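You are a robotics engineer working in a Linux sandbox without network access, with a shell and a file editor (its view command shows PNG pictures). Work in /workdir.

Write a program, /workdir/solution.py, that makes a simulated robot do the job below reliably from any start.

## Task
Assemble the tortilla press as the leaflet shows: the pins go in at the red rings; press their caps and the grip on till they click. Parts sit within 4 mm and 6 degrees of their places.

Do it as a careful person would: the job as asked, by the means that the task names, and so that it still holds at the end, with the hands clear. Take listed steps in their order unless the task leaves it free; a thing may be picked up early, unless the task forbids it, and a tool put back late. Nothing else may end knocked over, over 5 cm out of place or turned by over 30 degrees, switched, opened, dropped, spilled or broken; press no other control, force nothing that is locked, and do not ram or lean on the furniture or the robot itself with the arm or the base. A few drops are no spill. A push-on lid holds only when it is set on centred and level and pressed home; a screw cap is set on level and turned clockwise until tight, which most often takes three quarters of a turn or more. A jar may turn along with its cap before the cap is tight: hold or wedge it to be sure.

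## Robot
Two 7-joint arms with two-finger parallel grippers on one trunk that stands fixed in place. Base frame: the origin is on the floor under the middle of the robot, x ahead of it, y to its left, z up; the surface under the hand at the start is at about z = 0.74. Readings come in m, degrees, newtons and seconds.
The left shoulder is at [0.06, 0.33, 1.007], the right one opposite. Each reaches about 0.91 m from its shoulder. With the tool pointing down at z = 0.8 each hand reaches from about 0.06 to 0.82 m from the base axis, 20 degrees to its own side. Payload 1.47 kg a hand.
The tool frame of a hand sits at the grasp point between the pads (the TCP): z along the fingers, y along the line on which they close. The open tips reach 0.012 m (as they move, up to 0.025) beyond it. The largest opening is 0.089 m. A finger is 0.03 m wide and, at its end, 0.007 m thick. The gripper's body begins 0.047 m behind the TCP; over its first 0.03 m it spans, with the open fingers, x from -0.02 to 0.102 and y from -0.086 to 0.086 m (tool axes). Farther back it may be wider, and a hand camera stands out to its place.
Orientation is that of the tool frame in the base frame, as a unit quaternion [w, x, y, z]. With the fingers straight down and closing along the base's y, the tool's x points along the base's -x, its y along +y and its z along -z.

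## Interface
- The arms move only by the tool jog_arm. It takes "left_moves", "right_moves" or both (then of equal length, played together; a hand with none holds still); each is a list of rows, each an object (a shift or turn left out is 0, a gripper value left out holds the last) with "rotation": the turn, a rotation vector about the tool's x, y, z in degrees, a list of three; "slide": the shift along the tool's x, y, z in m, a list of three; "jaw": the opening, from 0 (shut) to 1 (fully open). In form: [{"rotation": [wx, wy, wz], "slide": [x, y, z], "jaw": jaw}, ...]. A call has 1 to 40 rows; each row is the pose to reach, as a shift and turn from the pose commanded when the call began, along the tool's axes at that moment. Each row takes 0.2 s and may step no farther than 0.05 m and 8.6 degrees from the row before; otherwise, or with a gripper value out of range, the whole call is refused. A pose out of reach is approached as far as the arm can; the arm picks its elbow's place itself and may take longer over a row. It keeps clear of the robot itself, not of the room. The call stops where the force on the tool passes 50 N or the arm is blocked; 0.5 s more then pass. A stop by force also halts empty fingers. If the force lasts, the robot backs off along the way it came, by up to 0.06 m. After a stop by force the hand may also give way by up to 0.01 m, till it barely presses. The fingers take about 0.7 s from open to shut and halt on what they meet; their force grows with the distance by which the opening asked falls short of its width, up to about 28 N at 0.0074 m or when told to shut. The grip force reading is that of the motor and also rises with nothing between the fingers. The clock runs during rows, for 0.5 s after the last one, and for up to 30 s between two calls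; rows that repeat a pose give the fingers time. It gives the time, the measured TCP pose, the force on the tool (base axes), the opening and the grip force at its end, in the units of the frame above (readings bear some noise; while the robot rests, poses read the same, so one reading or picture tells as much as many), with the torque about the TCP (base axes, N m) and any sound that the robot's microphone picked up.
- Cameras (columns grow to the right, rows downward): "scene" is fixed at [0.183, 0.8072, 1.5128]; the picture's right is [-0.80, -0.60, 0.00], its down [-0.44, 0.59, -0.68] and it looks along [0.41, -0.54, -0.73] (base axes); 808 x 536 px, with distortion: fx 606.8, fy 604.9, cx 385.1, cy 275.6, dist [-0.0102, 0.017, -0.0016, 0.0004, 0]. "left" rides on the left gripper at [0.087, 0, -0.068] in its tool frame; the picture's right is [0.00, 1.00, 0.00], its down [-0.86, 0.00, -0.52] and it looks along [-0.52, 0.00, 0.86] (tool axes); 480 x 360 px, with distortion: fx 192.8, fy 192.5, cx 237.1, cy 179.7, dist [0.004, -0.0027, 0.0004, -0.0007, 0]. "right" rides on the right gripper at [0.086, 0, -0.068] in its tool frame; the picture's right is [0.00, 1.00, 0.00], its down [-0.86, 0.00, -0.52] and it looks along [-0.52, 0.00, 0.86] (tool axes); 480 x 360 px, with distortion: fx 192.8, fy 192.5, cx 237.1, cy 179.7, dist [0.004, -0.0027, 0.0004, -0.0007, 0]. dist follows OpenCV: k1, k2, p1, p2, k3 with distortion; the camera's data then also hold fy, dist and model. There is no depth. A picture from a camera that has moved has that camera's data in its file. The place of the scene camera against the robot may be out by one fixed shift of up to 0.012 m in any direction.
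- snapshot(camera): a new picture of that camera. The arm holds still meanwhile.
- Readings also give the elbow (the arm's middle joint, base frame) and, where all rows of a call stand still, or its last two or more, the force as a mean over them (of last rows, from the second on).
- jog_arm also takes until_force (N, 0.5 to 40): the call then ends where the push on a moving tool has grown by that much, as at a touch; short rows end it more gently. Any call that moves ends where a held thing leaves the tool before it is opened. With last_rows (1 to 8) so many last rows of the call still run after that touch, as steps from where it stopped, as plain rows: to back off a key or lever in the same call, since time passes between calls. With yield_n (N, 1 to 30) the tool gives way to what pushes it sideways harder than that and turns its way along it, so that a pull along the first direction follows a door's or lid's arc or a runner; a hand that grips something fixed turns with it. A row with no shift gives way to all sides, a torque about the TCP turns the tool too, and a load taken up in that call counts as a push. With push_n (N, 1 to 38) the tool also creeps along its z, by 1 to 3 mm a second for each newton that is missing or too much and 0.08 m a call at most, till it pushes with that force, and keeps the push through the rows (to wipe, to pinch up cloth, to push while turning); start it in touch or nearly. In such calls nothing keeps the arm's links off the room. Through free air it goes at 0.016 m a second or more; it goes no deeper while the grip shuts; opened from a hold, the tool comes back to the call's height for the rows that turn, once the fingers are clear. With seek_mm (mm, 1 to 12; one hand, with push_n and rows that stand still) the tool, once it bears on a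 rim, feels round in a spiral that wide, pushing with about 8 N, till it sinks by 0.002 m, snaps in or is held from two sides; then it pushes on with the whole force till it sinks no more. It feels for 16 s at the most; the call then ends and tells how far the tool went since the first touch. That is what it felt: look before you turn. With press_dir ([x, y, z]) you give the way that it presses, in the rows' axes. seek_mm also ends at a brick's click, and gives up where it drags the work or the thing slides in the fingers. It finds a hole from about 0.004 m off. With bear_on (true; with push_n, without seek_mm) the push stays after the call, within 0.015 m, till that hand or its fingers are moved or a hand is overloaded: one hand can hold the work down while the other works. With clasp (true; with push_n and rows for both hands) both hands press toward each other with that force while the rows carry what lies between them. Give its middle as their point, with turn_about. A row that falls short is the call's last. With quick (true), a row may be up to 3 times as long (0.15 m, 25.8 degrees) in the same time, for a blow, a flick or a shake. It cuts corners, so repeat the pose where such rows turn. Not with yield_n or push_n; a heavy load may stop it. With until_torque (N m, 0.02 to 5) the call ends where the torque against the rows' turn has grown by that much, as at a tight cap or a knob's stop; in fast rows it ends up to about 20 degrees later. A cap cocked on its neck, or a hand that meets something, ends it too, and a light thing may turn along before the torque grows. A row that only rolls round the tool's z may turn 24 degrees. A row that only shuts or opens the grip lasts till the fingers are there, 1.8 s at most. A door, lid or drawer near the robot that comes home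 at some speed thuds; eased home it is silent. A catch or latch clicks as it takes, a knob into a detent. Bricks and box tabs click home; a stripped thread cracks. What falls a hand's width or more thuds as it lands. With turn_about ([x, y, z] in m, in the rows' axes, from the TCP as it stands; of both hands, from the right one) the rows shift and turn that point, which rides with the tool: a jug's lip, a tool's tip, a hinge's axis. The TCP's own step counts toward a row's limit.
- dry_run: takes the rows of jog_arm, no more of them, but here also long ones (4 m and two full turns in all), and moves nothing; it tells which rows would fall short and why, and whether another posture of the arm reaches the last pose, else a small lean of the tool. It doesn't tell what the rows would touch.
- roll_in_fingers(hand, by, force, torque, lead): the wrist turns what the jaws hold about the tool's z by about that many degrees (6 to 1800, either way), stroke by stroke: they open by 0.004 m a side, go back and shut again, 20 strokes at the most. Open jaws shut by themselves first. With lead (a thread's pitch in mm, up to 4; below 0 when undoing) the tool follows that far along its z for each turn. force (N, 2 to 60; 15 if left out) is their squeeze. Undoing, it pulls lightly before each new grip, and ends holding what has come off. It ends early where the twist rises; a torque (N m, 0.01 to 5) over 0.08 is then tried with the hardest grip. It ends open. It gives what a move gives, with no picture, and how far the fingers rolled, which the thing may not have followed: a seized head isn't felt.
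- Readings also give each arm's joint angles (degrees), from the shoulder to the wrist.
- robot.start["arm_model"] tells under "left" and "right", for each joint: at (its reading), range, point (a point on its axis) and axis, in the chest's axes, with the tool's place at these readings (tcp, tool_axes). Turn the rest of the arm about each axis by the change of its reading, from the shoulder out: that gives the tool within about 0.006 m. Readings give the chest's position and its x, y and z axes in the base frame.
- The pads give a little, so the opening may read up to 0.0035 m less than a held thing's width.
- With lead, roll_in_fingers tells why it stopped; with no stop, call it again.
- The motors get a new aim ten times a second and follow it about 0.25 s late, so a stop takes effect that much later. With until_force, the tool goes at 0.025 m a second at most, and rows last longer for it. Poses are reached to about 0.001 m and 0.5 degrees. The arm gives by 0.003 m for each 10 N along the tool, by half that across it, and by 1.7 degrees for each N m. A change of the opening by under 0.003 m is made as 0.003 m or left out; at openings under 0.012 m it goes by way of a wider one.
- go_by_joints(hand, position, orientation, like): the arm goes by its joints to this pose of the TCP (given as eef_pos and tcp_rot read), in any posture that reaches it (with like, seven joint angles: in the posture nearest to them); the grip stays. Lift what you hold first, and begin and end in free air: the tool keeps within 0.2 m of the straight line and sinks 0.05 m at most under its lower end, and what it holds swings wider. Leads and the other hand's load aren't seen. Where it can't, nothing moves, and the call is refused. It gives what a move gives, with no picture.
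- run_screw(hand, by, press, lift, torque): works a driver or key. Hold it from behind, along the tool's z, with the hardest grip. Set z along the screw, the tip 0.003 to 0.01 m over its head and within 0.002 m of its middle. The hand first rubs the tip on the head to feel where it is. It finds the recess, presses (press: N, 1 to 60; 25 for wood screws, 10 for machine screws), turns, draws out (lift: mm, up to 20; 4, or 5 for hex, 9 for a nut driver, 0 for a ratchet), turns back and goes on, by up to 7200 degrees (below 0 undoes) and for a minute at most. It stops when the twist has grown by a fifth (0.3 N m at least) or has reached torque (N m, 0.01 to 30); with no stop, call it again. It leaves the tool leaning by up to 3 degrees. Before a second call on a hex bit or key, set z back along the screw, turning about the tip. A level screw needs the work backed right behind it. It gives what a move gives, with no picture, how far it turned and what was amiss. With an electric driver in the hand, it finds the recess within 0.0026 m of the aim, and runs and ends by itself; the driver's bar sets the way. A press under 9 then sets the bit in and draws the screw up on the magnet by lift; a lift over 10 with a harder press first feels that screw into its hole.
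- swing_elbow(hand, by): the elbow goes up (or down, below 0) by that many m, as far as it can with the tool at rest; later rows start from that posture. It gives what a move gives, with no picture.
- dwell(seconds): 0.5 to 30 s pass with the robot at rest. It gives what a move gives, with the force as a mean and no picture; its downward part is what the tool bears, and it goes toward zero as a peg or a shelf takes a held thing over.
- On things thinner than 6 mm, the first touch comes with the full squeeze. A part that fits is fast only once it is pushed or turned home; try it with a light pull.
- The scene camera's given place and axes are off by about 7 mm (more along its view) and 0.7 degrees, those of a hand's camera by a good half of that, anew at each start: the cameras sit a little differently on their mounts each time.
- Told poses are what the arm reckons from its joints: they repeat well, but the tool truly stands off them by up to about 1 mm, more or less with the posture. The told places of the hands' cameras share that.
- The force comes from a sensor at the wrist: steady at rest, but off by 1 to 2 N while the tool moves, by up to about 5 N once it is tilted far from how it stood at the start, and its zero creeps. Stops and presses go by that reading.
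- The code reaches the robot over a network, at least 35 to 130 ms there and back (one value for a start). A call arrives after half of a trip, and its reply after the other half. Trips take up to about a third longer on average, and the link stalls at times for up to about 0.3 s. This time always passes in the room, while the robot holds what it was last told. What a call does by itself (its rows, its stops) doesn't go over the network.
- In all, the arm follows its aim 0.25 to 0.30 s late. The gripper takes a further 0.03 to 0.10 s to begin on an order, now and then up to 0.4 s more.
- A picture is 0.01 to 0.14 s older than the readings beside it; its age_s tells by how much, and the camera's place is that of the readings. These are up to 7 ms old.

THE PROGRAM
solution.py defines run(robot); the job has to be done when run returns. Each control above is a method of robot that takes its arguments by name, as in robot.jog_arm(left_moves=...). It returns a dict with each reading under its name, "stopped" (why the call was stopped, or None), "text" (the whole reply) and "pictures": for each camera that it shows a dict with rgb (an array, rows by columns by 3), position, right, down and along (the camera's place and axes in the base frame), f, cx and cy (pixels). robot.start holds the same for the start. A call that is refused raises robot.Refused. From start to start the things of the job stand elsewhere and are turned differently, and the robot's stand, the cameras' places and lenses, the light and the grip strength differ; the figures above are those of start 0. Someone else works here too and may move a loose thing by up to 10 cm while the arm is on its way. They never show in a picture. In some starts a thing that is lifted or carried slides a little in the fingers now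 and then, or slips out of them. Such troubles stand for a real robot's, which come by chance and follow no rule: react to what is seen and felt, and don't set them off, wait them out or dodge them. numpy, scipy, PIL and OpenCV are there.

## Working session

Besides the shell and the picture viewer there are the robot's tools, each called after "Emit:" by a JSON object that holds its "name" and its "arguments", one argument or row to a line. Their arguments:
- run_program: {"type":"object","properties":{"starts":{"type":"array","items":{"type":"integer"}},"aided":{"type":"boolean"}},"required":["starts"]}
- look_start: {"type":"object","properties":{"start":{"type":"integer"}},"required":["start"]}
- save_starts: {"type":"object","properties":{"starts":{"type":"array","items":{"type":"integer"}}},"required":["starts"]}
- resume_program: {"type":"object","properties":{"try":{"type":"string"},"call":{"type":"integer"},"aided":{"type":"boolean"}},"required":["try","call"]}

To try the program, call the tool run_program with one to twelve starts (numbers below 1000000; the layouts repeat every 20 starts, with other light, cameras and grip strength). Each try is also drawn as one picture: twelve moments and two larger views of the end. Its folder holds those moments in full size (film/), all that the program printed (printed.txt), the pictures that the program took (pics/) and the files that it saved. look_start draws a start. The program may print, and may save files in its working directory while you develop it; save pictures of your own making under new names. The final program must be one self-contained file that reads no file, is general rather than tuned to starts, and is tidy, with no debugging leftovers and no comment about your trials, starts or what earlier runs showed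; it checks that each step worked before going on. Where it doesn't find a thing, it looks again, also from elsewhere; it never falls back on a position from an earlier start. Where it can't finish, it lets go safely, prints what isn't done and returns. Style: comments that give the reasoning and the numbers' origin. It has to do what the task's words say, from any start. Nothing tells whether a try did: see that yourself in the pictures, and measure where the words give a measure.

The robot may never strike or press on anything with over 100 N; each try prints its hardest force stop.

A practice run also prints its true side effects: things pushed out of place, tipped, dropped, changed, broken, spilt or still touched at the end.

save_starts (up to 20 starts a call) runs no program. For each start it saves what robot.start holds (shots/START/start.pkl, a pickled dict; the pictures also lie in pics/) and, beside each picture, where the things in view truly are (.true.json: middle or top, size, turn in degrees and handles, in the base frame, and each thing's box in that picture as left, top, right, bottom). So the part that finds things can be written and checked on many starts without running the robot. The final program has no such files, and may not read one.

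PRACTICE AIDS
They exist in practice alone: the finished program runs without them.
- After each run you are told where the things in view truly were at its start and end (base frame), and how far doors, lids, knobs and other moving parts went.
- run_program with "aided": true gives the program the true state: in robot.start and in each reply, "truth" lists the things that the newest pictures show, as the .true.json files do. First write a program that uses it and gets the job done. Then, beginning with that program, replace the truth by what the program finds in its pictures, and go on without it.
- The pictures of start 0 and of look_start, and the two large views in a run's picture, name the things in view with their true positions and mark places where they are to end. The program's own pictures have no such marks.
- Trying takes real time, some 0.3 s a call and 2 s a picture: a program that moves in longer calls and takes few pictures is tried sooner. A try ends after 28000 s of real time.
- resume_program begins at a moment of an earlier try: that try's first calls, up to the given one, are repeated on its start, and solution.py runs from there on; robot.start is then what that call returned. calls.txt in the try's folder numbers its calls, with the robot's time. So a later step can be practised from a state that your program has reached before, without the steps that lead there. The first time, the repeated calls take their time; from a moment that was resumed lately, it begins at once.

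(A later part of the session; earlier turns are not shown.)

```bash
cd /workdir && cat src/d_world.py src/b_parts.py
```

```text
# ------------------------------------------------------------------------------------------- world

# In a good view a true pose reaches an agreement of 0.5 to 0.9, and a false one stays under 0.35.
# A grazing view past the fingers gives less, and can only bear out a pose that is already known.
CONVINCING, FAIR = 0.4, 0.25


class World:
    """Where everything is, as far as the pictures have shown it."""

    def __init__(self):
        pin, cap = pin_kind(), cap_kind()
        self.base, self.lid = Part("base", base_kind()), Part("lid", lid_kind())
        self.lever, self.grip = Part("lever", lever_kind()), Part("grip", grip_kind())
        self.pins, self.caps = [Part("pin", pin) for _ in "12"], [Part("cap", cap) for _ in "12"]
        self.parts = [self.base, self.lid, self.lever, self.grip, *self.pins, *self.caps]
        self.rest = Part("pin rest", rest_kind())
        self.mounted = []  # what rides on the base
        self.room = [(Shape([box((200, 1200), (-800, 1000), (-50, 0))], spacing=1), frame(z=BENCH))]
        self.inland = self.bare = None  # distances from the bench's edge, and from all that is not wood

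    def things(self, *without):
        """The (shape, pose) of the parts and the pin rest, as far as they are known."""
        return [(part.shape, part.pose) for part in self.parts + [self.rest]
                if part.pose is not None and part not in without]

    def obstacles(self, *without):
        return self.things(*without) + self.room

    def map_room(self, views):
        """Find the bench top and the leaflet that stands on it."""
        def hull_of(mask):
            mask = cv2.morphologyEx(mask.astype(np.uint8), cv2.MORPH_OPEN, np.ones((5, 5), np.uint8))
            contours = cv2.findContours(mask, cv2.RETR_EXTERNAL, cv2.CHAIN_APPROX_SIMPLE)[0]
            return cv2.convexHull(max(contours, key=cv2.contourArea)) if contours else None

        def depth_in(mask):
            return cv2.distanceTransform(np.pad(mask, 1), cv2.DIST_L2, 5)[1:-1, 1:-1] * CELL

        wood = plan_view(views, "wood", BENCH)[0] > 0.5
        bench = hull_of(wood)
        if bench is None:
            raise Setback("the bench is not to be seen")
        top = cv2.fillConvexPoly(np.zeros(PLAN.shape[:2], np.uint8), bench, 1)
        # A pipe runs up the back wall and stands 0.08 m into the bench: keep in front of that.
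        wall = PLAN[bench[:, 0, 1].max(), 0, 0] - 0.085
        self.room[1:] = [(Shape([box((0, 300), (-800, 1000), (0, 800))], spacing=1), frame(wall, 0, BENCH))]
        sheet = hull_of((plan_view(views, "white", BENCH)[0] > 0.5) & (PLAN[..., 0] > wall - 0.3))
        if sheet is not None:
            # The leaflet's foot is the longest side of the white patch that faces the robot.
            ends = cv2.approxPolyDP(sheet, 2, True)[:, 0, ::-1] * CELL + PLAN[0, 0]
            sides = [(a, b) for a, b in zip(ends, np.roll(ends, 1, axis=0))
                     if abs(b[0] - a[0]) < 0.6 * abs(b[1] - a[1]) and a[0] + b[0] < 2 * ends[:, 0].mean()]
            if sides:
                a, b = sorted(max(sides, key=lambda side: norm(side[1] - side[0])), key=lambda end: end[1])
                half = norm(b - a) / MM / 2
                span = (min(-half, half - 420) if half < 180 else -half) - 10, max(half, 420 - half) + 10
                # It is an A3 sheet, 265 mm high, that leans back by at least 100 mm.
                wedge = np.vstack([box((0, 250), span, (0,)), box((100, 130), span, (270,))])
                pose = frame(*(a + b) / 2, BENCH, heading(b - a) - 90)
                self.room.append((Shape([wedge], spacing=0.02), pose))
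        points = np.dstack([PLAN, np.full(PLAN.shape[:2], BENCH + 0.002)])
        for shape, pose in self.room[1:]:
            top[shape.distance(carry(inv(pose), points)) < 0] = 0
        self.inland = depth_in(top)
        self.bare = depth_in(top & cv2.medianBlur(wood.astype(np.uint8), 9))  # the median drops plank joints

    def relief(self, part):
        """The height of what a part could lie on, over the plan."""
        heights = np.full(PLAN.shape[:2], BENCH, np.float32)
        solids = [carry(other.pose, solid) for other in (self.base, self.lid, self.lever)
                  if other.pose is not None and other is not part and not other.hand
                  for solid in other.shape.solids]
        for solid in sorted(solids, key=lambda corners: corners[:, 2].max()):
            outline = cv2.convexHull(cell_of(solid)[:, ::-1].round().astype(np.int32))
            cv2.fillConvexPoly(heights, outline, float(solid[:, 2].max()))
        return heights

    def riders(self, part, pose):
        """The parts that would go along with `part` to a new pose, and where they would be."""
        if part is not self.base:
            return {}
        return {rider: pose @ inv(part.pose) @ rider.pose for rider in self.mounted if not rider.hand}

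    def put(self, part, pose):
        for moved, its_pose in {part: pose, **self.riders(part, pose)}.items():
            moved.pose, moved.last_place = its_pose, its_pose[:2, 3]

    def best_fit(self, part, guesses, views, errors=on_level, count=3):
        """Fit from each guess, in the `count` views that show it best; the best (agreement, pose)."""
        results = [(0.0, None)]
        for guess in guesses:
            riders = self.riders(part, guess)
            others = self.things(part, *riders) + [(rider.shape, pose) for rider, pose in riders.items()]
            inside = carry(guess, part.kind.inside)
            worth = [view.shows(inside, others).mean() ** 2 / norm(view.eye - guess[:3, 3]) for view in views]
            chosen = [views[k] for k in np.argsort(worth)[::-1][:count] if worth[k] > 0]
            if chosen:
                pose = fit_pose(part, guess, errors(guess), chosen, others)
                results.append((agreement(part, pose, chosen, others), pose))
        return max(results, key=lambda result: result[0])

    def refit(self, part, guess, views, firm, loose):
        """Fit with small errors, unless the views plainly say that the part has shifted by large ones."""
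        near, far = (self.best_fit(part, [guess], views, lambda _: errors) for errors in (firm, loose))
        return far if far[0] > max(near[0] + 0.08, FAIR) else near

    def search(self, part, views, count=3):
        """Find a loose part anywhere on the bench. Returns whether it was found."""
        kind, family = part.kind, {"grey": "dark"}
        outlines, colour = kind.outlines, kind.colour
        if part is self.base and self.lid in self.mounted:  # the lid hides the base's plate
            outlines, colour = [([np.eye(4)], PLATE_TOP + 17, self.lid.kind.outlines[0][2])], "tan"
        others = [other for other in self.parts if other is not part and other.pose is not None
                  and not (part is self.base and other in self.mounted)]
        alike = [(other.shape, other.pose) for other in others
                 if family.get(other.kind.colour, other.kind.colour) == family.get(colour, colour)]
        relief = self.relief(part) if part is not self.base else np.full(PLAN.shape[:2], BENCH)
        candidates = []
        for rests, height, rectangles in outlines:
            layer = plan_view(views, colour, relief + height * MM, alike)[0]
            for score, cell, yaw in outline_matches(layer, rectangles, self.inland > 0.005, 8):
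                candidates.append((score, [frame(*PLAN[cell], relief[cell], yaw + turn) @ rest
                                           for turn in kind.turns for rest in rests]))
        best, found, leading = CONVINCING, None, 0
        for score, guesses in sorted(candidates, key=lambda candidate: -candidate[0]):
            if score < 0.85 * leading:
                break
            fit, pose = self.best_fit(part, guesses, views, count=count)
            middle = carry(pose, part.kind.inside.mean(0)) if fit > best else None
            if fit > best and all(other.shape.distance(carry(inv(other.pose), middle)) > 0 for other in others):
                best, found, leading = fit, pose, score
        if found is not None:
            self.put(part, found)
            part.mouth_known = kind.bore is None
        return found is not None

    def recognise(self, part, views):
        """Measure a loose part where it is thought to be, or else search the views for it."""
        if part.pose is not None:
            turns = part.kind.turns if part.kind.bore is None and part is not self.base else (0,)
            fit, pose = self.best_fit(part, [part.pose @ frame(yaw=turn) for turn in turns], views)
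            if fit > CONVINCING:
                self.put(part, pose)
                return True
        return self.search(part, views)

    def find_rest(self, views):
        """The rest lies under the middle of a pin's shaft, 27 mm to one side."""
        guesses = [frame(*carry(pin.pose, np.array([55, side, 0]) * MM)[:2], BENCH, heading(pin.pose[:, 0]))
                   for pin in self.pins if pin.pose is not None and pin not in self.mounted
                   for side in (27, -27)]
        self.rest.pose = self.best_fit(self.rest, guesses, views)[1]

# ------------------------------------------------------------------------------------------ models
# All dimensions were measured on pictures of the parts and of the gripper, taken from many sides.

OPEN = 0.089  # largest opening
PAD_HALF_WIDTH, PAD_LENGTH, PAD_THICKNESS = 14.8, 38, 7.4
# The told place of either hand camera in its tool frame (picture right, down, along).
TOLD_MOUNT = twist(np.array([0.0866, 0, -0.0679, -0.4259, -0.4262, 1.5286]))


def tip_reach(opening):
    """How far the fingertips stand beyond the TCP: they swing on 55 mm links, 12 mm when open."""
    return (12 + np.sqrt(55 ** 2 - (opening / MM / 2 - 9) ** 2) - 42.04) * MM


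@lru_cache(maxsize=None)
def _hand_shape(millimetres, with_camera):
    tip, y, x = tip_reach(millimetres * MM) / MM, millimetres / 2, PAD_HALF_WIDTH
    root = tip - PAD_LENGTH
    solids = [box((-20, 20), (-50, 50), (-47, -80))]
    for k in (1, -1):
        solids += [box((-x, x), (k * y, k * (y + PAD_THICKNESS)), (tip, root)),
                   box((-10, 10), (k * y, k * (y + 11.5)), (tip - 12, root)),
                   np.vstack([box((-17, 17), (k * y, k * (y + 17)), (root, -60)),
                              box((-17, 17), (k * (y + 42),), (root - 18, -60))])]
    if with_camera:
        solids += [np.vstack([box((-20, 20), (-50, 50), (-80,)), box((-42, 42), (-52, 52), (-110, -170))]),
                   rod([(-300, 104), (-170, 104)], 8, axis=2),
                   np.vstack([box((65, 115), (-25, 25), (-52, -105)), box((30,), (-12, 12), (-130, -150))])]
    return Shape(solids, spacing=6 * MM)


def hand_shape(opening, with_camera=True):
    """Fingers, links and body in the tool frame; with the camera also the wrist."""
    return _hand_shape(int(round(np.clip(opening, 0, OPEN) / MM)), with_camera)


class Pinch:
    """Two opposite faces that the pads can take: the frame's y is the line of closing."""

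    def __init__(self, pose, width, half_x, half_z, slides):
        self.pose, self.width, self.slides = pose, width * MM, slides
        self.face = box(np.arange(1 - half_x, half_x, 2), (0,), np.linspace(-0.9, 0.9, 7) * half_z)
        self.most_covered = min(1, PAD_HALF_WIDTH / half_x)


class Kind:
    """What is known about one sort of part.

    outlines: for the search, (poses in which it can lie on a level, height, rectangles of its top view)
    turns:    angles by which an outline is ambiguous
    bore:     where along x its mouth is, and how wide
    """

    def __init__(self, shape, colour, outlines, turns, pinches=(), bore=None):
        self.shape, self.colour, self.outlines = shape, colour, outlines
        self.turns, self.pinches, self.bore = turns, pinches, bore
        # Points well inside the solids: wherever they are seen, the part's colour must show.
        middles = np.array([solid.mean(0) for solid in shape.solids])
        keep = (shape.solid_of >= 0) & (shape.rank < 150 / len(shape.rank))
        self.inside = 0.6 * shape.points[keep] + 0.4 * middles[shape.solid_of[keep]]


# The press frame has its origin on the bench under the middle of the plate, x toward the red
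# rings and y toward the short posts. Both bores are given as (y, z).
LID_BORE, LEVER_BORE = (116.5, 54.8), (-117.2, 91.2)
POST_INNER, POST_OUTER, POST_NEAR, POST_FAR = 19.6, 41.4, 97, 137
PLATE_TOP, LID_SEAT, RING = 28.9, 29.9, 33  # rounded edges make the plate look lower than it is
RIB_TOP, LID_HOLE = 46.0, (116.3, 24.3)  # in the lid's frame: origin under the middle of its plate
LEVER_HALF, LEVER_HIGH, LEVER_HOLE = 97, 27.5, (-79.4, 14.2)  # origin under the middle of the bar
PEG_END = 126
HEAD_HALF, PIN_END = 8.3, 107  # pins, caps and the grip point along x, the way that they go on
CAP_HALF, CAP_DEPTH = 9.3, 13
GRIP_HALF = 34.5


def post_outline(side, bore):
    """One post as a solid and its circles; both bores lie 20 mm under the tops of their posts."""
    (y, z), end = bore, np.sign(bore[0])
    solid = box((side * POST_INNER, side * POST_OUTER), (end * POST_NEAR, end * POST_FAR), (4, z + 19.5))
    circles = [(np.array([side * POST_OUTER, y, z]), (side, 0, 0), 11),
               (np.array([side * POST_INNER, y, z]), (-side, 0, 0), 11)]
    return solid, circles + [(np.array([POST_OUTER, y, z]), (1, 0, 0), RING)] * (side > 0)


def landmark_kinds(bore):
    """What a hand sees past its load at either end of a bore: the red ring, and the far post."""
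    ring = rod([(POST_OUTER - 0.2, RING), (POST_OUTER, RING)], 32, at=(0, *bore))
    post, holes = post_outline(-1, bore)
    return (Kind(Shape([ring], post_outline(1, bore)[1][:1]), "red", [], (0,)),
            Kind(Shape([post], holes), "brown", [], (0,)))


def base_kind():
    solids, circles, pinches = [box((-94.6, 94.6), (-94.6, 94.6), (4, PLATE_TOP))], [], []
    for bore in (LID_BORE, LEVER_BORE):
        end = np.sign(bore[0])
        solids.append(box((-POST_INNER, POST_INNER), (end * POST_NEAR, end * POST_FAR), (4, 27.2)))
        for side in (1, -1):
            solid, its_circles = post_outline(side, bore)
            solids.append(solid)
            circles += its_circles
            # To slide the base, the pads take the top 30 mm of a post across its 40 mm side.
            pinches.append(Pinch(frame(*solid.mean(0)[:2], solid[:, 2].max() - 15 * MM), 40, 11, 15, (0,)))
    outline = ([np.eye(4)], PLATE_TOP, [(-95, 95, -95, 95), (-41, 41, -137, 137)])
    return Kind(Shape(solids, circles), "brown", [outline], (0, 90, 180, 270), pinches)


def lid_kind():
    half = 17.7
    shape = Shape([box((-94.5, 94.5), (-94.5, 94.5), (0, 16.6)),
                   box((-half, half), (-84.5, 98), (16.6, RIB_TOP)),
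                   box((-half, half), (99.3, 135), (5, RIB_TOP))],
                  [(np.array([k * half, *LID_HOLE]), (k, 0, 0), 11) for k in (1, -1)])
    # The tongue puts the centre of mass 9 mm off the middle of the plate.
    pinch = Pinch(frame(0, 9 * MM, 32 * MM, yaw=90), 2 * half, 15, 14, (0,))
    outline = ([np.eye(4)], 17, [(-95, 95, -95, 95), (-18, 18, 95, 135)])
    return Kind(shape, "tan", [outline], (0, 90, 180, 270), [pinch])


def lever_kind():
    half, middle = 17.8, LEVER_HOLE[1]
    shape = Shape([box((-half, half), (-LEVER_HALF, LEVER_HALF), (0, LEVER_HIGH)),
                   rod([(LEVER_HALF, 11.6), (PEG_END - 4, 11.6), (PEG_END, 8)], 16, 1, (0, 0, middle))],
                  [(np.array([k * half, *LEVER_HOLE]), (k, 0, 0), 11) for k in (1, -1)])
    pinches = [Pinch(frame(0, 3 * MM, 14 * MM, yaw=90), 2 * half, 94, 13, range(-30, 61, 15))]
    outline = ([np.eye(4)], 20, [(-18, 18, -97, 97), (-6, 6, 97, 126)])
    return Kind(shape, "tan", [outline], (0, 180), pinches)


def flats(width, half_length, slides, rolls=(0,)):
    """Pinches on opposite flats of an octagon that lies along x; a flat is 0.414 widths wide."""
    return [Pinch(frame(roll=roll), width, half_length, 0.207 * width, slides) for roll in rolls]


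def pin_kind():
    shape = Shape([rod([(-HEAD_HALF, 21), (HEAD_HALF, 21)], 8),
                   rod([(HEAD_HALF, 9.9), (PIN_END - 5, 9.9), (PIN_END, 5.6)], 16)], spacing=3 * MM)
    # It lies level in its rest; on the bench it dips by (21 - 9.9) / 2 over its shaft's length.
    rectangles = [(-8, 8, -10, 10), (8, 106, -5, 5)]
    outlines = [([frame(z=11 * MM, pitch=3.4)], 9, rectangles), ([frame(z=20.3 * MM)], 20, rectangles)]
    return Kind(shape, "grey", outlines, (0,), flats(21, HEAD_HALF, range(-15, 16, 3)))


def cap_kind():
    shape = Shape([rod([(-CAP_HALF - 1.5, 18), (-CAP_HALF, 21), (CAP_HALF, 21)], 8)], spacing=2.5 * MM)
    rests = [frame(z=10.5 * MM), frame(z=CAP_HALF * MM, pitch=90), frame(z=(CAP_HALF + 1.5) * MM, pitch=-90)]
    pinches = flats(21, CAP_HALF, range(-15, 16, 3), (0, 45, 90, 135))
    pinches.append(Pinch(frame(x=-0.7 * MM, yaw=90), 2 * CAP_HALF + 1.5, 8, 8, (-5, 0, 5)))
    outline = (rests[:1], 11, [(-11, 11, -11, 11)])
    return Kind(shape, "dark", [outline], range(0, 180, 30), pinches, (CAP_HALF, 10.3))


def grip_kind():
    shape = Shape([rod([(-GRIP_HALF, 24.9), (GRIP_HALF, 24.9)], 8)], spacing=3 * MM)
    outline = ([frame(z=12.5 * MM)], 13, [(-35, 35, -13, 13)])
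    return Kind(shape, "red", [outline], (0,), flats(24.9, GRIP_HALF, range(-15, 16, 5)), (GRIP_HALF, 14))


def rest_kind():
    shape = Shape([box((k * 22, k * 30), (-41.8, 41.8), (0, 20.8)) for k in (1, -1)])
    return Kind(shape, "tan", [], (0,))


class Part:
    """One thing on the bench."""

    def __init__(self, name, kind):
        self.name, self.kind, self.shape = name, kind, kind.shape
        self.pose = self.last_place = None
        self.mouth_known = False  # from afar, the two ends of a cap or the grip look alike
        # While it is held: by which hand, the tool's pose in the part's frame, the width, and whence.
        self.hand = self.grasp = self.width = self.origin = None
```

```bash
cd /workdir && cat src/f_planner.py src/e_arms.py
```

```text
# ---------------------------------------------------------------------------------------- planning

SPARE, RELEASE = 9 * MM, 5 * MM  # the jaws open this much wider than a part, to take it and to leave it
HALF_HOVER, HOVER = frame(z=-20 * MM), frame(z=-45 * MM)  # the latter has the grasp point in mid-picture
CRUISE = BENCH + 0.135  # what travels stays 24 mm over the tall posts, wherever they may have been put
ROLLS = range(-45, 46, 15)


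class Seat:
    """A part's place in the press: `home` in the frame of the `anchor`, the part that takes it.

    stops:    the distances from home, in mm, at which the part halts for a look on its way in
    slack:    how far short of home it may be left
    landmark: for a part that goes in level, the thing that it meets first
    butt:     for a push fit, the face that the other hand must back: (part, point on it, half its height)
    """

    def __init__(self, name, part, anchor, home, stops, slack, landmark=None, butt=None):
        self.name, self.part, self.anchor, self.home = name, part, anchor, home
        self.stops, self.slack, self.landmark, self.butt = np.array(stops) * MM, slack * MM, landmark, butt
        self.axial = landmark is not None
        self.clicked = False

    @property
    def way(self):
        return (self.anchor.pose @ self.home)[:3, 0] if self.axial else -UP

    def target(self, short=0.0):
        """The part's pose `short` of home; a round part keeps the roll that it has."""
        pose = self.anchor.pose @ self.home
        if self.axial:
            turn = inv(pose) @ self.part.pose
            pose = pose @ frame(roll=np.degrees(np.arctan2(turn[2, 1] - turn[1, 2], turn[1, 1] + turn[2, 2])))
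        return shifted(pose, -short * self.way)

    def misfit(self):
        """How far the part is short of home, how far it is off its line, and by what angle."""
        short = (self.target()[:3, 3] - self.part.pose[:3, 3]) @ self.way
        return (short, *apart(self.target(short), self.part.pose))


class Goal:
    """Where a part is to go: a stack of equally good poses, and the straight run into them.

    sight: a point in the part's frame that the hand's camera should see
    props: the poses, with their costs, in which the other hand could back the push
    """

    def __init__(self, poses, run_in, sight=None, props=None):
        self.poses, self.run_in, self.sight, self.props = poses, run_in, sight, props


@lru_cache(maxsize=None)
def grasps_of(kind):
    """All directions from which a kind of part can be pinched, 15 degrees apart.

    Returns a typical tool pose for each, and for each the width and the poses and costs of its
    offsets: along the faces, and with the fingertips 0 to 12 mm past their middle.
    """
    typical, options = [], []
    for pinch, tilt, flip in itertools.product(kind.pinches, range(0, 360, 15), (0, 180)):
        turn, tip = frame(pitch=tilt) @ frame(yaw=flip), tip_reach(pinch.width)
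        offsets = box(pinch.slides, (0,), range(0, 13, 2))
        poses = shifted(np.tile(turn, (len(offsets), 1, 1)),
                        offsets * (1, 0, 0) + (offsets[:, 2:] - tip) * turn[:3, 2])
        face = carry(inv(poses), pinch.face)
        covered = ((np.abs(face[..., 0]) < PAD_HALF_WIDTH * MM) & (face[..., 2] < tip)).mean(1)
        covered = np.minimum(covered / pinch.most_covered, 1)
        costs = 3 * (1 - covered) ** 2 + 10 * np.abs(face[..., 0].mean(1)) + 15 * (12 * MM - offsets[:, 2])
        typical.append(pinch.pose @ turn @ frame(z=6 * MM - tip))
        options.append((pinch.width, pinch.pose @ poses, np.where(covered > 0.35, costs, np.inf)))
    return np.array(typical), options


@lru_cache(maxsize=None)
def fingertip_poses(half_height):
    """Poses of the shut hand that bear on an upright face at the origin and push along x, and costs.

    Leaning forward, the front edge of the tips meets the middle of the face. Leaning back, the
    fingers hook over its upper edge, which is less sure but reaches farther.
    """
    poses, costs = [], []
    for tilt, roll, flip in itertools.product((-30, -15, 15, 30, 45), ROLLS, (1, -1)):
        contact, overlap = (0, 0) if tilt > 0 else (half_height * MM, (half_height + 4) * MM)
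        poses.append(frame(roll=roll) @ frame(z=contact, pitch=-tilt) @ FINGERS_DOWN
                     @ frame(PAD_HALF_WIDTH * MM, 0, overlap - tip_reach(0), yaw=90 - 90 * flip))
        costs.append(0.4 * (tilt < 0) + 0.2 * (flip < 0))
    return np.array(poses), np.array(costs)


def tightness(gaps):
    """A cost for small clearances; the told poses and the fits are each good to about 1 mm."""
    return np.where(gaps < 1.5 * MM, np.inf, 0.6 * ramp(gaps, 6 * MM, 1.5 * MM) ** 2)


def crowding(hand, tools, other_tools):
    """A cost for how near the two arms come to each other, and for crossing them."""
    points, others = limb(hand, tools), limb(OTHER[hand], other_tools)
    least = norm(points[..., None, :] - others[..., None, :, :], axis=-1).min((-2, -1))
    crossed = ramp(SIDE[hand] * (others[..., 2, 1] - points[..., 2, 1]), -0.03, 0.1)
    # The links touch when these points are 0.127 m apart.
    return np.where(least < 0.145, np.inf, 2 * ramp(least, 0.25, 0.135) ** 2 + 2 * crossed)


class Planner:
    """Chooses hands, grasps and places. Costs are near 0 for what is easy, and 1 or more for what is hard."""

    def __init__(self, world, arms):
        self.world, self.arms = world, arms

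    def effort(self, hand, tools):
        """The strain of working at these poses, and of coming down to them from the cruising height."""
        costs = np.full(tools.shape[:-2], np.inf)
        steep = tools[..., 2, 2] < -0.5
        above = tools[steep] @ HOVER
        above[:, 2, 3] = np.maximum(above[:, 2, 3], CRUISE + 0.03)
        costs[steep] = np.maximum(self.arms.strain(hand, tools[steep]), self.arms.strain(hand, above))
        return costs

    def props(self, seat):
        """The clear poses in which a hand can back the push into a seat, and their costs."""
        part, point, half_height = seat.butt
        poses, costs = fingertip_poses(half_height)
        poses = frame(*carry(seat.anchor.pose, point), heading(-seat.way)) @ poses
        obstacles = self.world.obstacles(part, seat.part)
        gaps = [min(gap(hand_shape(0), shifted(pose, back * seat.way), obstacles, 0.01) for back in (0, 0.025))
                for pose in poses]
        return poses, costs + tightness(np.array(gaps))

    def prop_costs(self, hand, props, other_tools):
        poses, costs = props
        return costs + self.effort(hand, poses) + crowding(hand, poses, other_tools[..., None, :, :])

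    def goal_for(self, seat):
        home, run_in = seat.anchor.pose @ seat.home, -seat.way * seat.stops[0]
        if not seat.axial:
            return Goal(home[None], run_in)
        # A pin or a cap may lie on any of its eight flats, so every roll about its axis is tried.
        poses = np.array([home @ frame(roll=roll) for roll in range(0, 360, 15)])
        ahead = np.array([seat.part.shape.high[0] + 10 * MM, 0, 0])
        return Goal(poses, run_in, ahead, self.props(seat) if seat.butt else None)

    def goal_costs(self, goal, grasps):
        """A table over hands, the goal's poses and the grasps."""
        tools = goal.poses[:, None] @ grasps
        costs = np.array([np.maximum(self.effort(hand, tools), self.effort(hand, shifted(tools, goal.run_in)))
                          for hand in SIDE])
        # An arm that comes from the far side lies over the press, and leaves the other no room to watch.
        costs += np.array([1.5 * max(0, -side * unit(goal.run_in)[1]) for side in SIDE.values()])[:, None, None]
        if goal.sight is not None:
            _, down, along = carry(inv(grasps @ TOLD_MOUNT), goal.sight[None])[:, 0].T
            costs += 3 * ((down > 0.6 * along) | (down < -0.75 * along))
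        if goal.props is not None:
            for table, hand in zip(costs, SIDE):
                able = np.isfinite(table)
                table[able] += self.prop_costs(OTHER[hand], goal.props, tools[able]).min(-1, initial=np.inf)
        return costs

    def transfer(self, part, start, goal, limit=np.inf):
        """The best way to take a part from `start` to a goal: its cost, and (hand, grasp, width, end).

        A part that is already held keeps its hand and grasp.
        """
        obstacles = self.world.obstacles(part, *self.world.riders(part, start))
        if part.hand:
            typical, options = part.grasp[None], [(part.width, part.grasp[None], np.zeros(1))]
            taking = np.array([[0 if hand == part.hand else np.inf] for hand in SIDE])
        else:
            typical, options = grasps_of(part.kind)
            taking = np.array([self.effort(hand, start @ typical) for hand in SIDE])

        def best_offset(side, end, direction):
            width, grasps, costs = options[direction]
            end = goal.poses[end]
            # The hand is tested shut on its run in, and open on its ways to the part and from it.
            tests = [(hand_shape(width), shifted(end, share * goal.run_in), np.eye(4), obstacles)
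                     for share in (0, 0.5, 1)]
            for pose, spare in [(end, RELEASE)] + [(start, SPARE)] * (not part.hand):
                around = obstacles + [(rider.shape, at) for rider, at in self.world.riders(part, pose).items()]
                tests += [(hand_shape(width + spare), pose, back, around) for back in (np.eye(4), HALF_HOVER, HOVER)]
            tests.append((hand_shape(width + 14 * MM), np.eye(4), np.eye(4), [(part.shape, np.eye(4))]))
            hoped = np.where(np.isfinite(costs), 0.0, np.inf)
            for shape, pose, back, things in tests:
                able = np.isfinite(hoped)
                hoped[able] = np.maximum(hoped[able], tightness(corner_gaps(shape, pose @ grasps[able] @ back, things)))

            def exactly(k):
                least = min(gap(shape, pose @ grasps[k] @ back, things, 0.006) for shape, pose, back, things in tests)
                return tightness(least) - hoped[k], (list(SIDE)[side], grasps[k], width, end)

            return cheapest(costs + hoped, exactly, slack=0.2)

        return cheapest(taking[:, None] + self.goal_costs(goal, typical), best_offset, limit, slack=0.6)

    def free_poses(self, part):
        """Poses in which a part can be laid on bare bench, with room for the fingers round it."""
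        lying = part.kind.outlines[0][0][0]
        poses = np.array([frame(0, 0, BENCH, yaw) @ lying for yaw in range(0, 360, 30)])
        places = PLAN[::12, ::12][self.world.bare[::12, ::12] > 0.03]
        poses = np.vstack([shifted(poses, (x, y, 0)) for x, y in places] or [poses[:0]])
        corners = carry(poses, part.shape.corners)
        free = (read_plan(self.world.inland, corners) > 0.04) & (read_plan(self.world.bare, corners) > 0.01)
        poses = poses[free.all(1)]
        return poses[corner_gaps(part.shape, poses, self.world.things(part), 0.03) >= 0.03]

    def first_leg(self, part, goal):
        """The transfer to make now, and whether it ends at the goal or at a halfway place on the bench.

        A stop on the way lets the other hand take over, or the same one take the part another way.
        """
        direct, plan = self.transfer(part, part.pose, goal)
        detour = 1.5  # the cost put on handling a part twice
        if direct > detour + 1.5 and (goal.sight is not None or plan is None):
            typical, stages = grasps_of(part.kind)[0], self.free_poses(part)
            there = np.array([self.effort(hand, stages[:, None] @ typical) for hand in SIDE])
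            taking = np.array([self.effort(hand, part.pose @ typical) for hand in SIDE])
            legs = [(there + ends[:, None]).min((0, 2)) for ends in (taking, self.goal_costs(goal, typical).min(1))]
            tried = itertools.count()

            def both_legs(k):
                if next(tried) > 25:
                    return np.inf, None
                first, leg = self.transfer(part, part.pose, Goal(stages[k][None], 0.03 * UP), legs[0][k] + 2)
                second, onward = self.transfer(part, stages[k], goal, legs[1][k] + 2)
                return (first + second - legs[0][k] - legs[1][k] if leg and onward else np.inf), leg

            way = norm(stages[:, :3, 3] - part.pose[:3, 3], axis=1)
            leg = cheapest(legs[0] + legs[1] + way + detour, both_legs, direct - 0.6, slack=1.5)[1]
            if leg:
                return leg, False
        if plan is None:
            raise Setback(f"there is no way to take the {part.name}")
        return plan, True

    def press_effort(self, base, presses):
        """How hard it is to get both hands to the two ends of each push fit, with the base at that pose."""
        tips, tip_costs = fingertip_poses(10)
        total = 0
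        for ends in presses:
            tools = base @ ends[:, None] @ tips
            costs = tip_costs + np.where(corner_gaps(hand_shape(0), tools, self.world.room[1:]) < 0.01, np.inf, 0)
            total += min((costs[0, :, None] + self.effort(hand, tools[0])[:, None]
                          + self.prop_costs(OTHER[hand], (tools[1], costs[1]), tools[0])).min() for hand in SIDE)
        return total

    def better_station(self, presses):
        """A transfer that slides the base to where the hands can work on it, or None if it does well enough."""
        world, base = self.world, self.world.base
        now = self.press_effort(base.pose, presses)
        if now < 1.5 * len(presses):
            return None
        steps = range(-100, 101, 20)
        poses = np.array([shifted(base.pose @ frame(yaw=yaw), shift) for shift in box(steps, steps, (0,))
                          for yaw in range(-20, 21, 10)])
        others = world.things(base, *world.mounted) + world.room[1:]
        poses = poses[(read_plan(world.inland, carry(poses, base.shape.corners)) > 0.015).all(1)
                      & (corner_gaps(base.shape, poses, others, 0.012) >= 0.012)]
        costs = [15 * distance + angle / 40 for distance, angle in (apart(base.pose, pose) for pose in poses)]

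        def outcome(k):
            effort = self.press_effort(poses[k], presses)
            if effort + costs[k] > now - 0.5 or any(gap(base.shape, between(base.pose, poses[k], share), others)
                                                    < 0.01 for share in (0.5, 1)):
                return np.inf, None
            plan = self.transfer(base, base.pose, Goal(poses[k][None], np.zeros(3)))[1]
            return (effort if plan else np.inf), plan

        return cheapest(np.array(costs), outcome, now, slack=0.5 * len(presses))[1]

# -------------------------------------------------------------------------------------------- arms

FINGERS_DOWN = np.diag([-1.0, 1, -1, 1])  # with the camera looking along x


def tool_at(place, spin=0.0, lean=(0.0, 0.0)):
    """A tool pose: fingers down, the camera facing `spin`, then leant by a rotation vector's x and y."""
    turn = Rotation.from_rotvec([*lean, 0], degrees=True) * Rotation.from_euler("z", spin, degrees=True)
    return pose_of(place, turn) @ FINGERS_DOWN


def spin_and_lean(tool):
    fingers = tool[:3, 2]
    lean = unit(np.cross(-UP, fingers))[:2] * np.degrees(np.arccos(np.clip(-fingers[2], -1, 1)))
    return heading((inv(tool_at((0, 0, 0), 0, lean)) @ tool)[:, 0] * (1, -1, 1, 1)), lean


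def shoulder(hand):
    return np.array([0.06, 0.33 * SIDE[hand], 1.007])


def posture(hand, tools):
    """Estimate the shoulder-to-wrist distance, the last joint's angle, the wrist and the raised elbow.

    Lengths are those of robot.start["arm_model"]: upper arm 0.298, forearm 0.351 with its axis 13
    degrees off that line, and the wrist 0.247 behind the TCP and 0.076 beside the tool's axis.
    """
    axis = tools[..., :3, 2]
    flange = tools[..., :3, 3] - 0.247 * axis - shoulder(hand)

    def across(vector):
        return vector - (vector * axis).sum(-1, keepdims=True) * axis

    def rising(vector, pitch):
        return np.concatenate([unit(vector[..., :2]) * np.cos(pitch), np.sin(pitch)], -1)

    outward = offset = unit(across(flange))
    for _ in range(3):
        wrist = flange - 0.076 * offset
        span = norm(wrist, axis=-1, keepdims=True)
        bend = np.arccos(np.clip((span ** 2 + 0.351 ** 2 - 0.298 ** 2) / (2 * span * 0.351), -1, 1))
        pitch = np.arcsin(wrist[..., 2:] / span) - bend
        # The elbow swings a little to keep the wrist outward.
        offset = unit(across(rising(wrist, pitch - np.radians(13))) + 0.35 * outward)
    roll = np.arctan2((tools[..., :3, 1] * offset).sum(-1), (tools[..., :3, 0] * offset).sum(-1))
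    elbow = wrist - 0.351 * rising(wrist, pitch)
    return span[..., 0], SIDE[hand] * np.degrees(roll), wrist + shoulder(hand), elbow + shoulder(hand)


def limb(hand, tools):
    """Points along the camera, the hand and the forearm."""
    wrist, elbow = (point[..., None, :] for point in posture(hand, tools)[2:])
    on_hand = carry(tools, np.array([(0.08, 0, -0.08), (0, 0, -0.09), (0, 0, -0.17), (0, 0, -0.25)]))
    return np.concatenate([on_hand, wrist + (elbow - wrist) * np.c_[[0, 0.25, 0.5, 0.75, 1]]], -2)


class Arms:
    """The robot's readings and its plain moves."""

    def __init__(self, robot):
        self.robot = robot
        self.tool, self.opening, self.force, self.roll = {}, {}, {}, {}
        self.failed = {hand: [] for hand in SIDE}  # poses that proved out of reach
        self.clicked = False
        self.read(robot.start)

    def read(self, reply):
        for hand in SIDE:
            w, x, y, z = reply[f"{hand}_tcp_rot"]
            self.tool[hand] = pose_of(reply[f"{hand}_eef_pos"], Rotation.from_quat([x, y, z, w]))
            self.opening[hand] = reply[f"{hand}_width"]
            self.force[hand] = np.array(reply.get(f"{hand}_mean force", reply[f"{hand}_force"]))
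            self.roll[hand] = reply[f"{hand}_joint angles"][6]
        self.clicked |= any(sound in str(reply.get("heard")) for sound in ("snap", "click"))
        return reply.get("stopped")

    def strain(self, hand, tools):
        """A cost for poses near the end of the reach (0.649) or of the last joint, or far from upright."""
        span, roll = posture(hand, tools)[:2]
        lean = np.degrees(np.arccos(np.clip(-tools[..., 2, 2], -1, 1)))
        cost = 1.5 * ramp(span, 0.55, 0.635) ** 2 + ramp(np.abs(roll), 110, 168) ** 2 + 0.4 * (lean / 45) ** 2
        out = (span > 0.635) | (span < 0.27) | (np.abs(roll) > 168) | (lean > 56)
        for pose in self.failed[hand]:
            out |= norm(tools[..., :3, :] - pose[:3], axis=-2) @ (1, 1, 1, 6) < 0.9
        return np.where(out, np.inf, cost)

    def rows(self, hand, poses):
        rows, last = [], np.zeros(3)
        for pose in poses:
            step = untwist(inv(self.tool[hand]) @ pose)
            turn = np.degrees(step[3:])
            last = min((turn, turn - 360 * unit(turn)), key=lambda option: norm(option - last))
            rows.append({"slide": step[:3].tolist(), "rotation": last.tolist()})
        return rows

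    def follow(self, hand, waypoints, opening=None, pace=0.035, **options):
        """Go through the waypoints at `pace` metres a row. Returns why the move stopped, or None."""
        poses, last = [], self.tool[hand]
        for waypoint in waypoints:
            distance, angle = apart(last, waypoint)
            count = int(max(distance / pace, angle / 7.5)) + 1
            poses += [between(last, waypoint, (k + 1) / count) for k in range(count)]
            last = waypoint
        while poses:
            chunk, poses = poses[:30], poses[30:]
            rows = self.rows(hand, chunk + chunk[-1:] * 2)  # repeated rows let the arm settle
            if opening is not None:
                rows[0]["jaw"] = float(np.clip(opening / OPEN, 0, 1))
            stopped = self.read(self.robot.jog_arm(**{f"{hand}_moves": rows}, **options))
            distance, angle = apart(self.tool[hand], chunk[-1])
            if stopped or distance > 0.01 or angle > 5:
                return stopped or "the arm fell short"
        return None

    def set_jaw(self, hand, opening):
        self.read(self.robot.jog_arm(**{f"{hand}_moves": [{"jaw": float(np.clip(opening / OPEN, 0, 1))}] * 2}))

    def shift_both(self, shifts):
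        """Shift the aim of each hand, in the base frame, and read the forces at rest."""
        count = int(max(map(norm, shifts.values())) / 0.005) + 1
        moves = {f"{hand}_moves": [{"slide": (self.tool[hand][:3, :3].T @ shift * min(1, k / count)).tolist()}
                                   for k in range(1, count + 4)] for hand, shift in shifts.items()}
        return self.read(self.robot.jog_arm(**moves))

    def reaches(self, hand, waypoints):
        if len(waypoints) > 40:  # the most that one call takes
            waypoints = waypoints[1:-4:2] + waypoints[-4:]
        reply = self.robot.dry_run(**{f"{hand}_moves": self.rows(hand, waypoints)})
        return "fall short" not in reply["text"]

    def raise_elbow(self, hand):
        self.read(self.robot.swing_elbow(hand=hand, by=0.2))

    def reset_posture(self, hand):
        """Long turns make the elbow drift inward: bring it up and a little out again, in free air."""
        tool = self.tool[hand]
        bearing = -SIDE[hand] * heading(tool[:3, 3] - shoulder(hand))
        x, y, z, w = Rotation.from_matrix(tool[:3, :3]).as_quat()
        like = [float(bearing - 20), 20, 25, 100, -10, 75, float(posture(hand, tool)[1])]
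        with contextlib.suppress(self.robot.Refused):
            self.read(self.robot.go_by_joints(hand=hand, position=tool[:3, 3].tolist(), orientation=[w, x, y, z],
                                              like=like))

    def arc(self, hand, start, goal):
        """Poses from one to the other, spinning the way round that the last joint allows."""
        (spin, lean), (end_spin, end_lean) = spin_and_lean(start), spin_and_lean(goal)
        expected = SIDE[hand] * (posture(hand, goal)[1] - self.roll[hand])
        turn = expected + wrap(end_spin - spin - expected)
        count = int(max(norm(goal[:3, 3] - start[:3, 3]) / 0.03, (abs(turn) + norm(end_lean - lean)) / 13)) + 1
        return [tool_at(start[:3, 3] + share * (goal[:3, 3] - start[:3, 3]), spin + share * turn,
                        lean + share * (end_lean - lean)) for share in np.linspace(0, 1, count + 1)]
```

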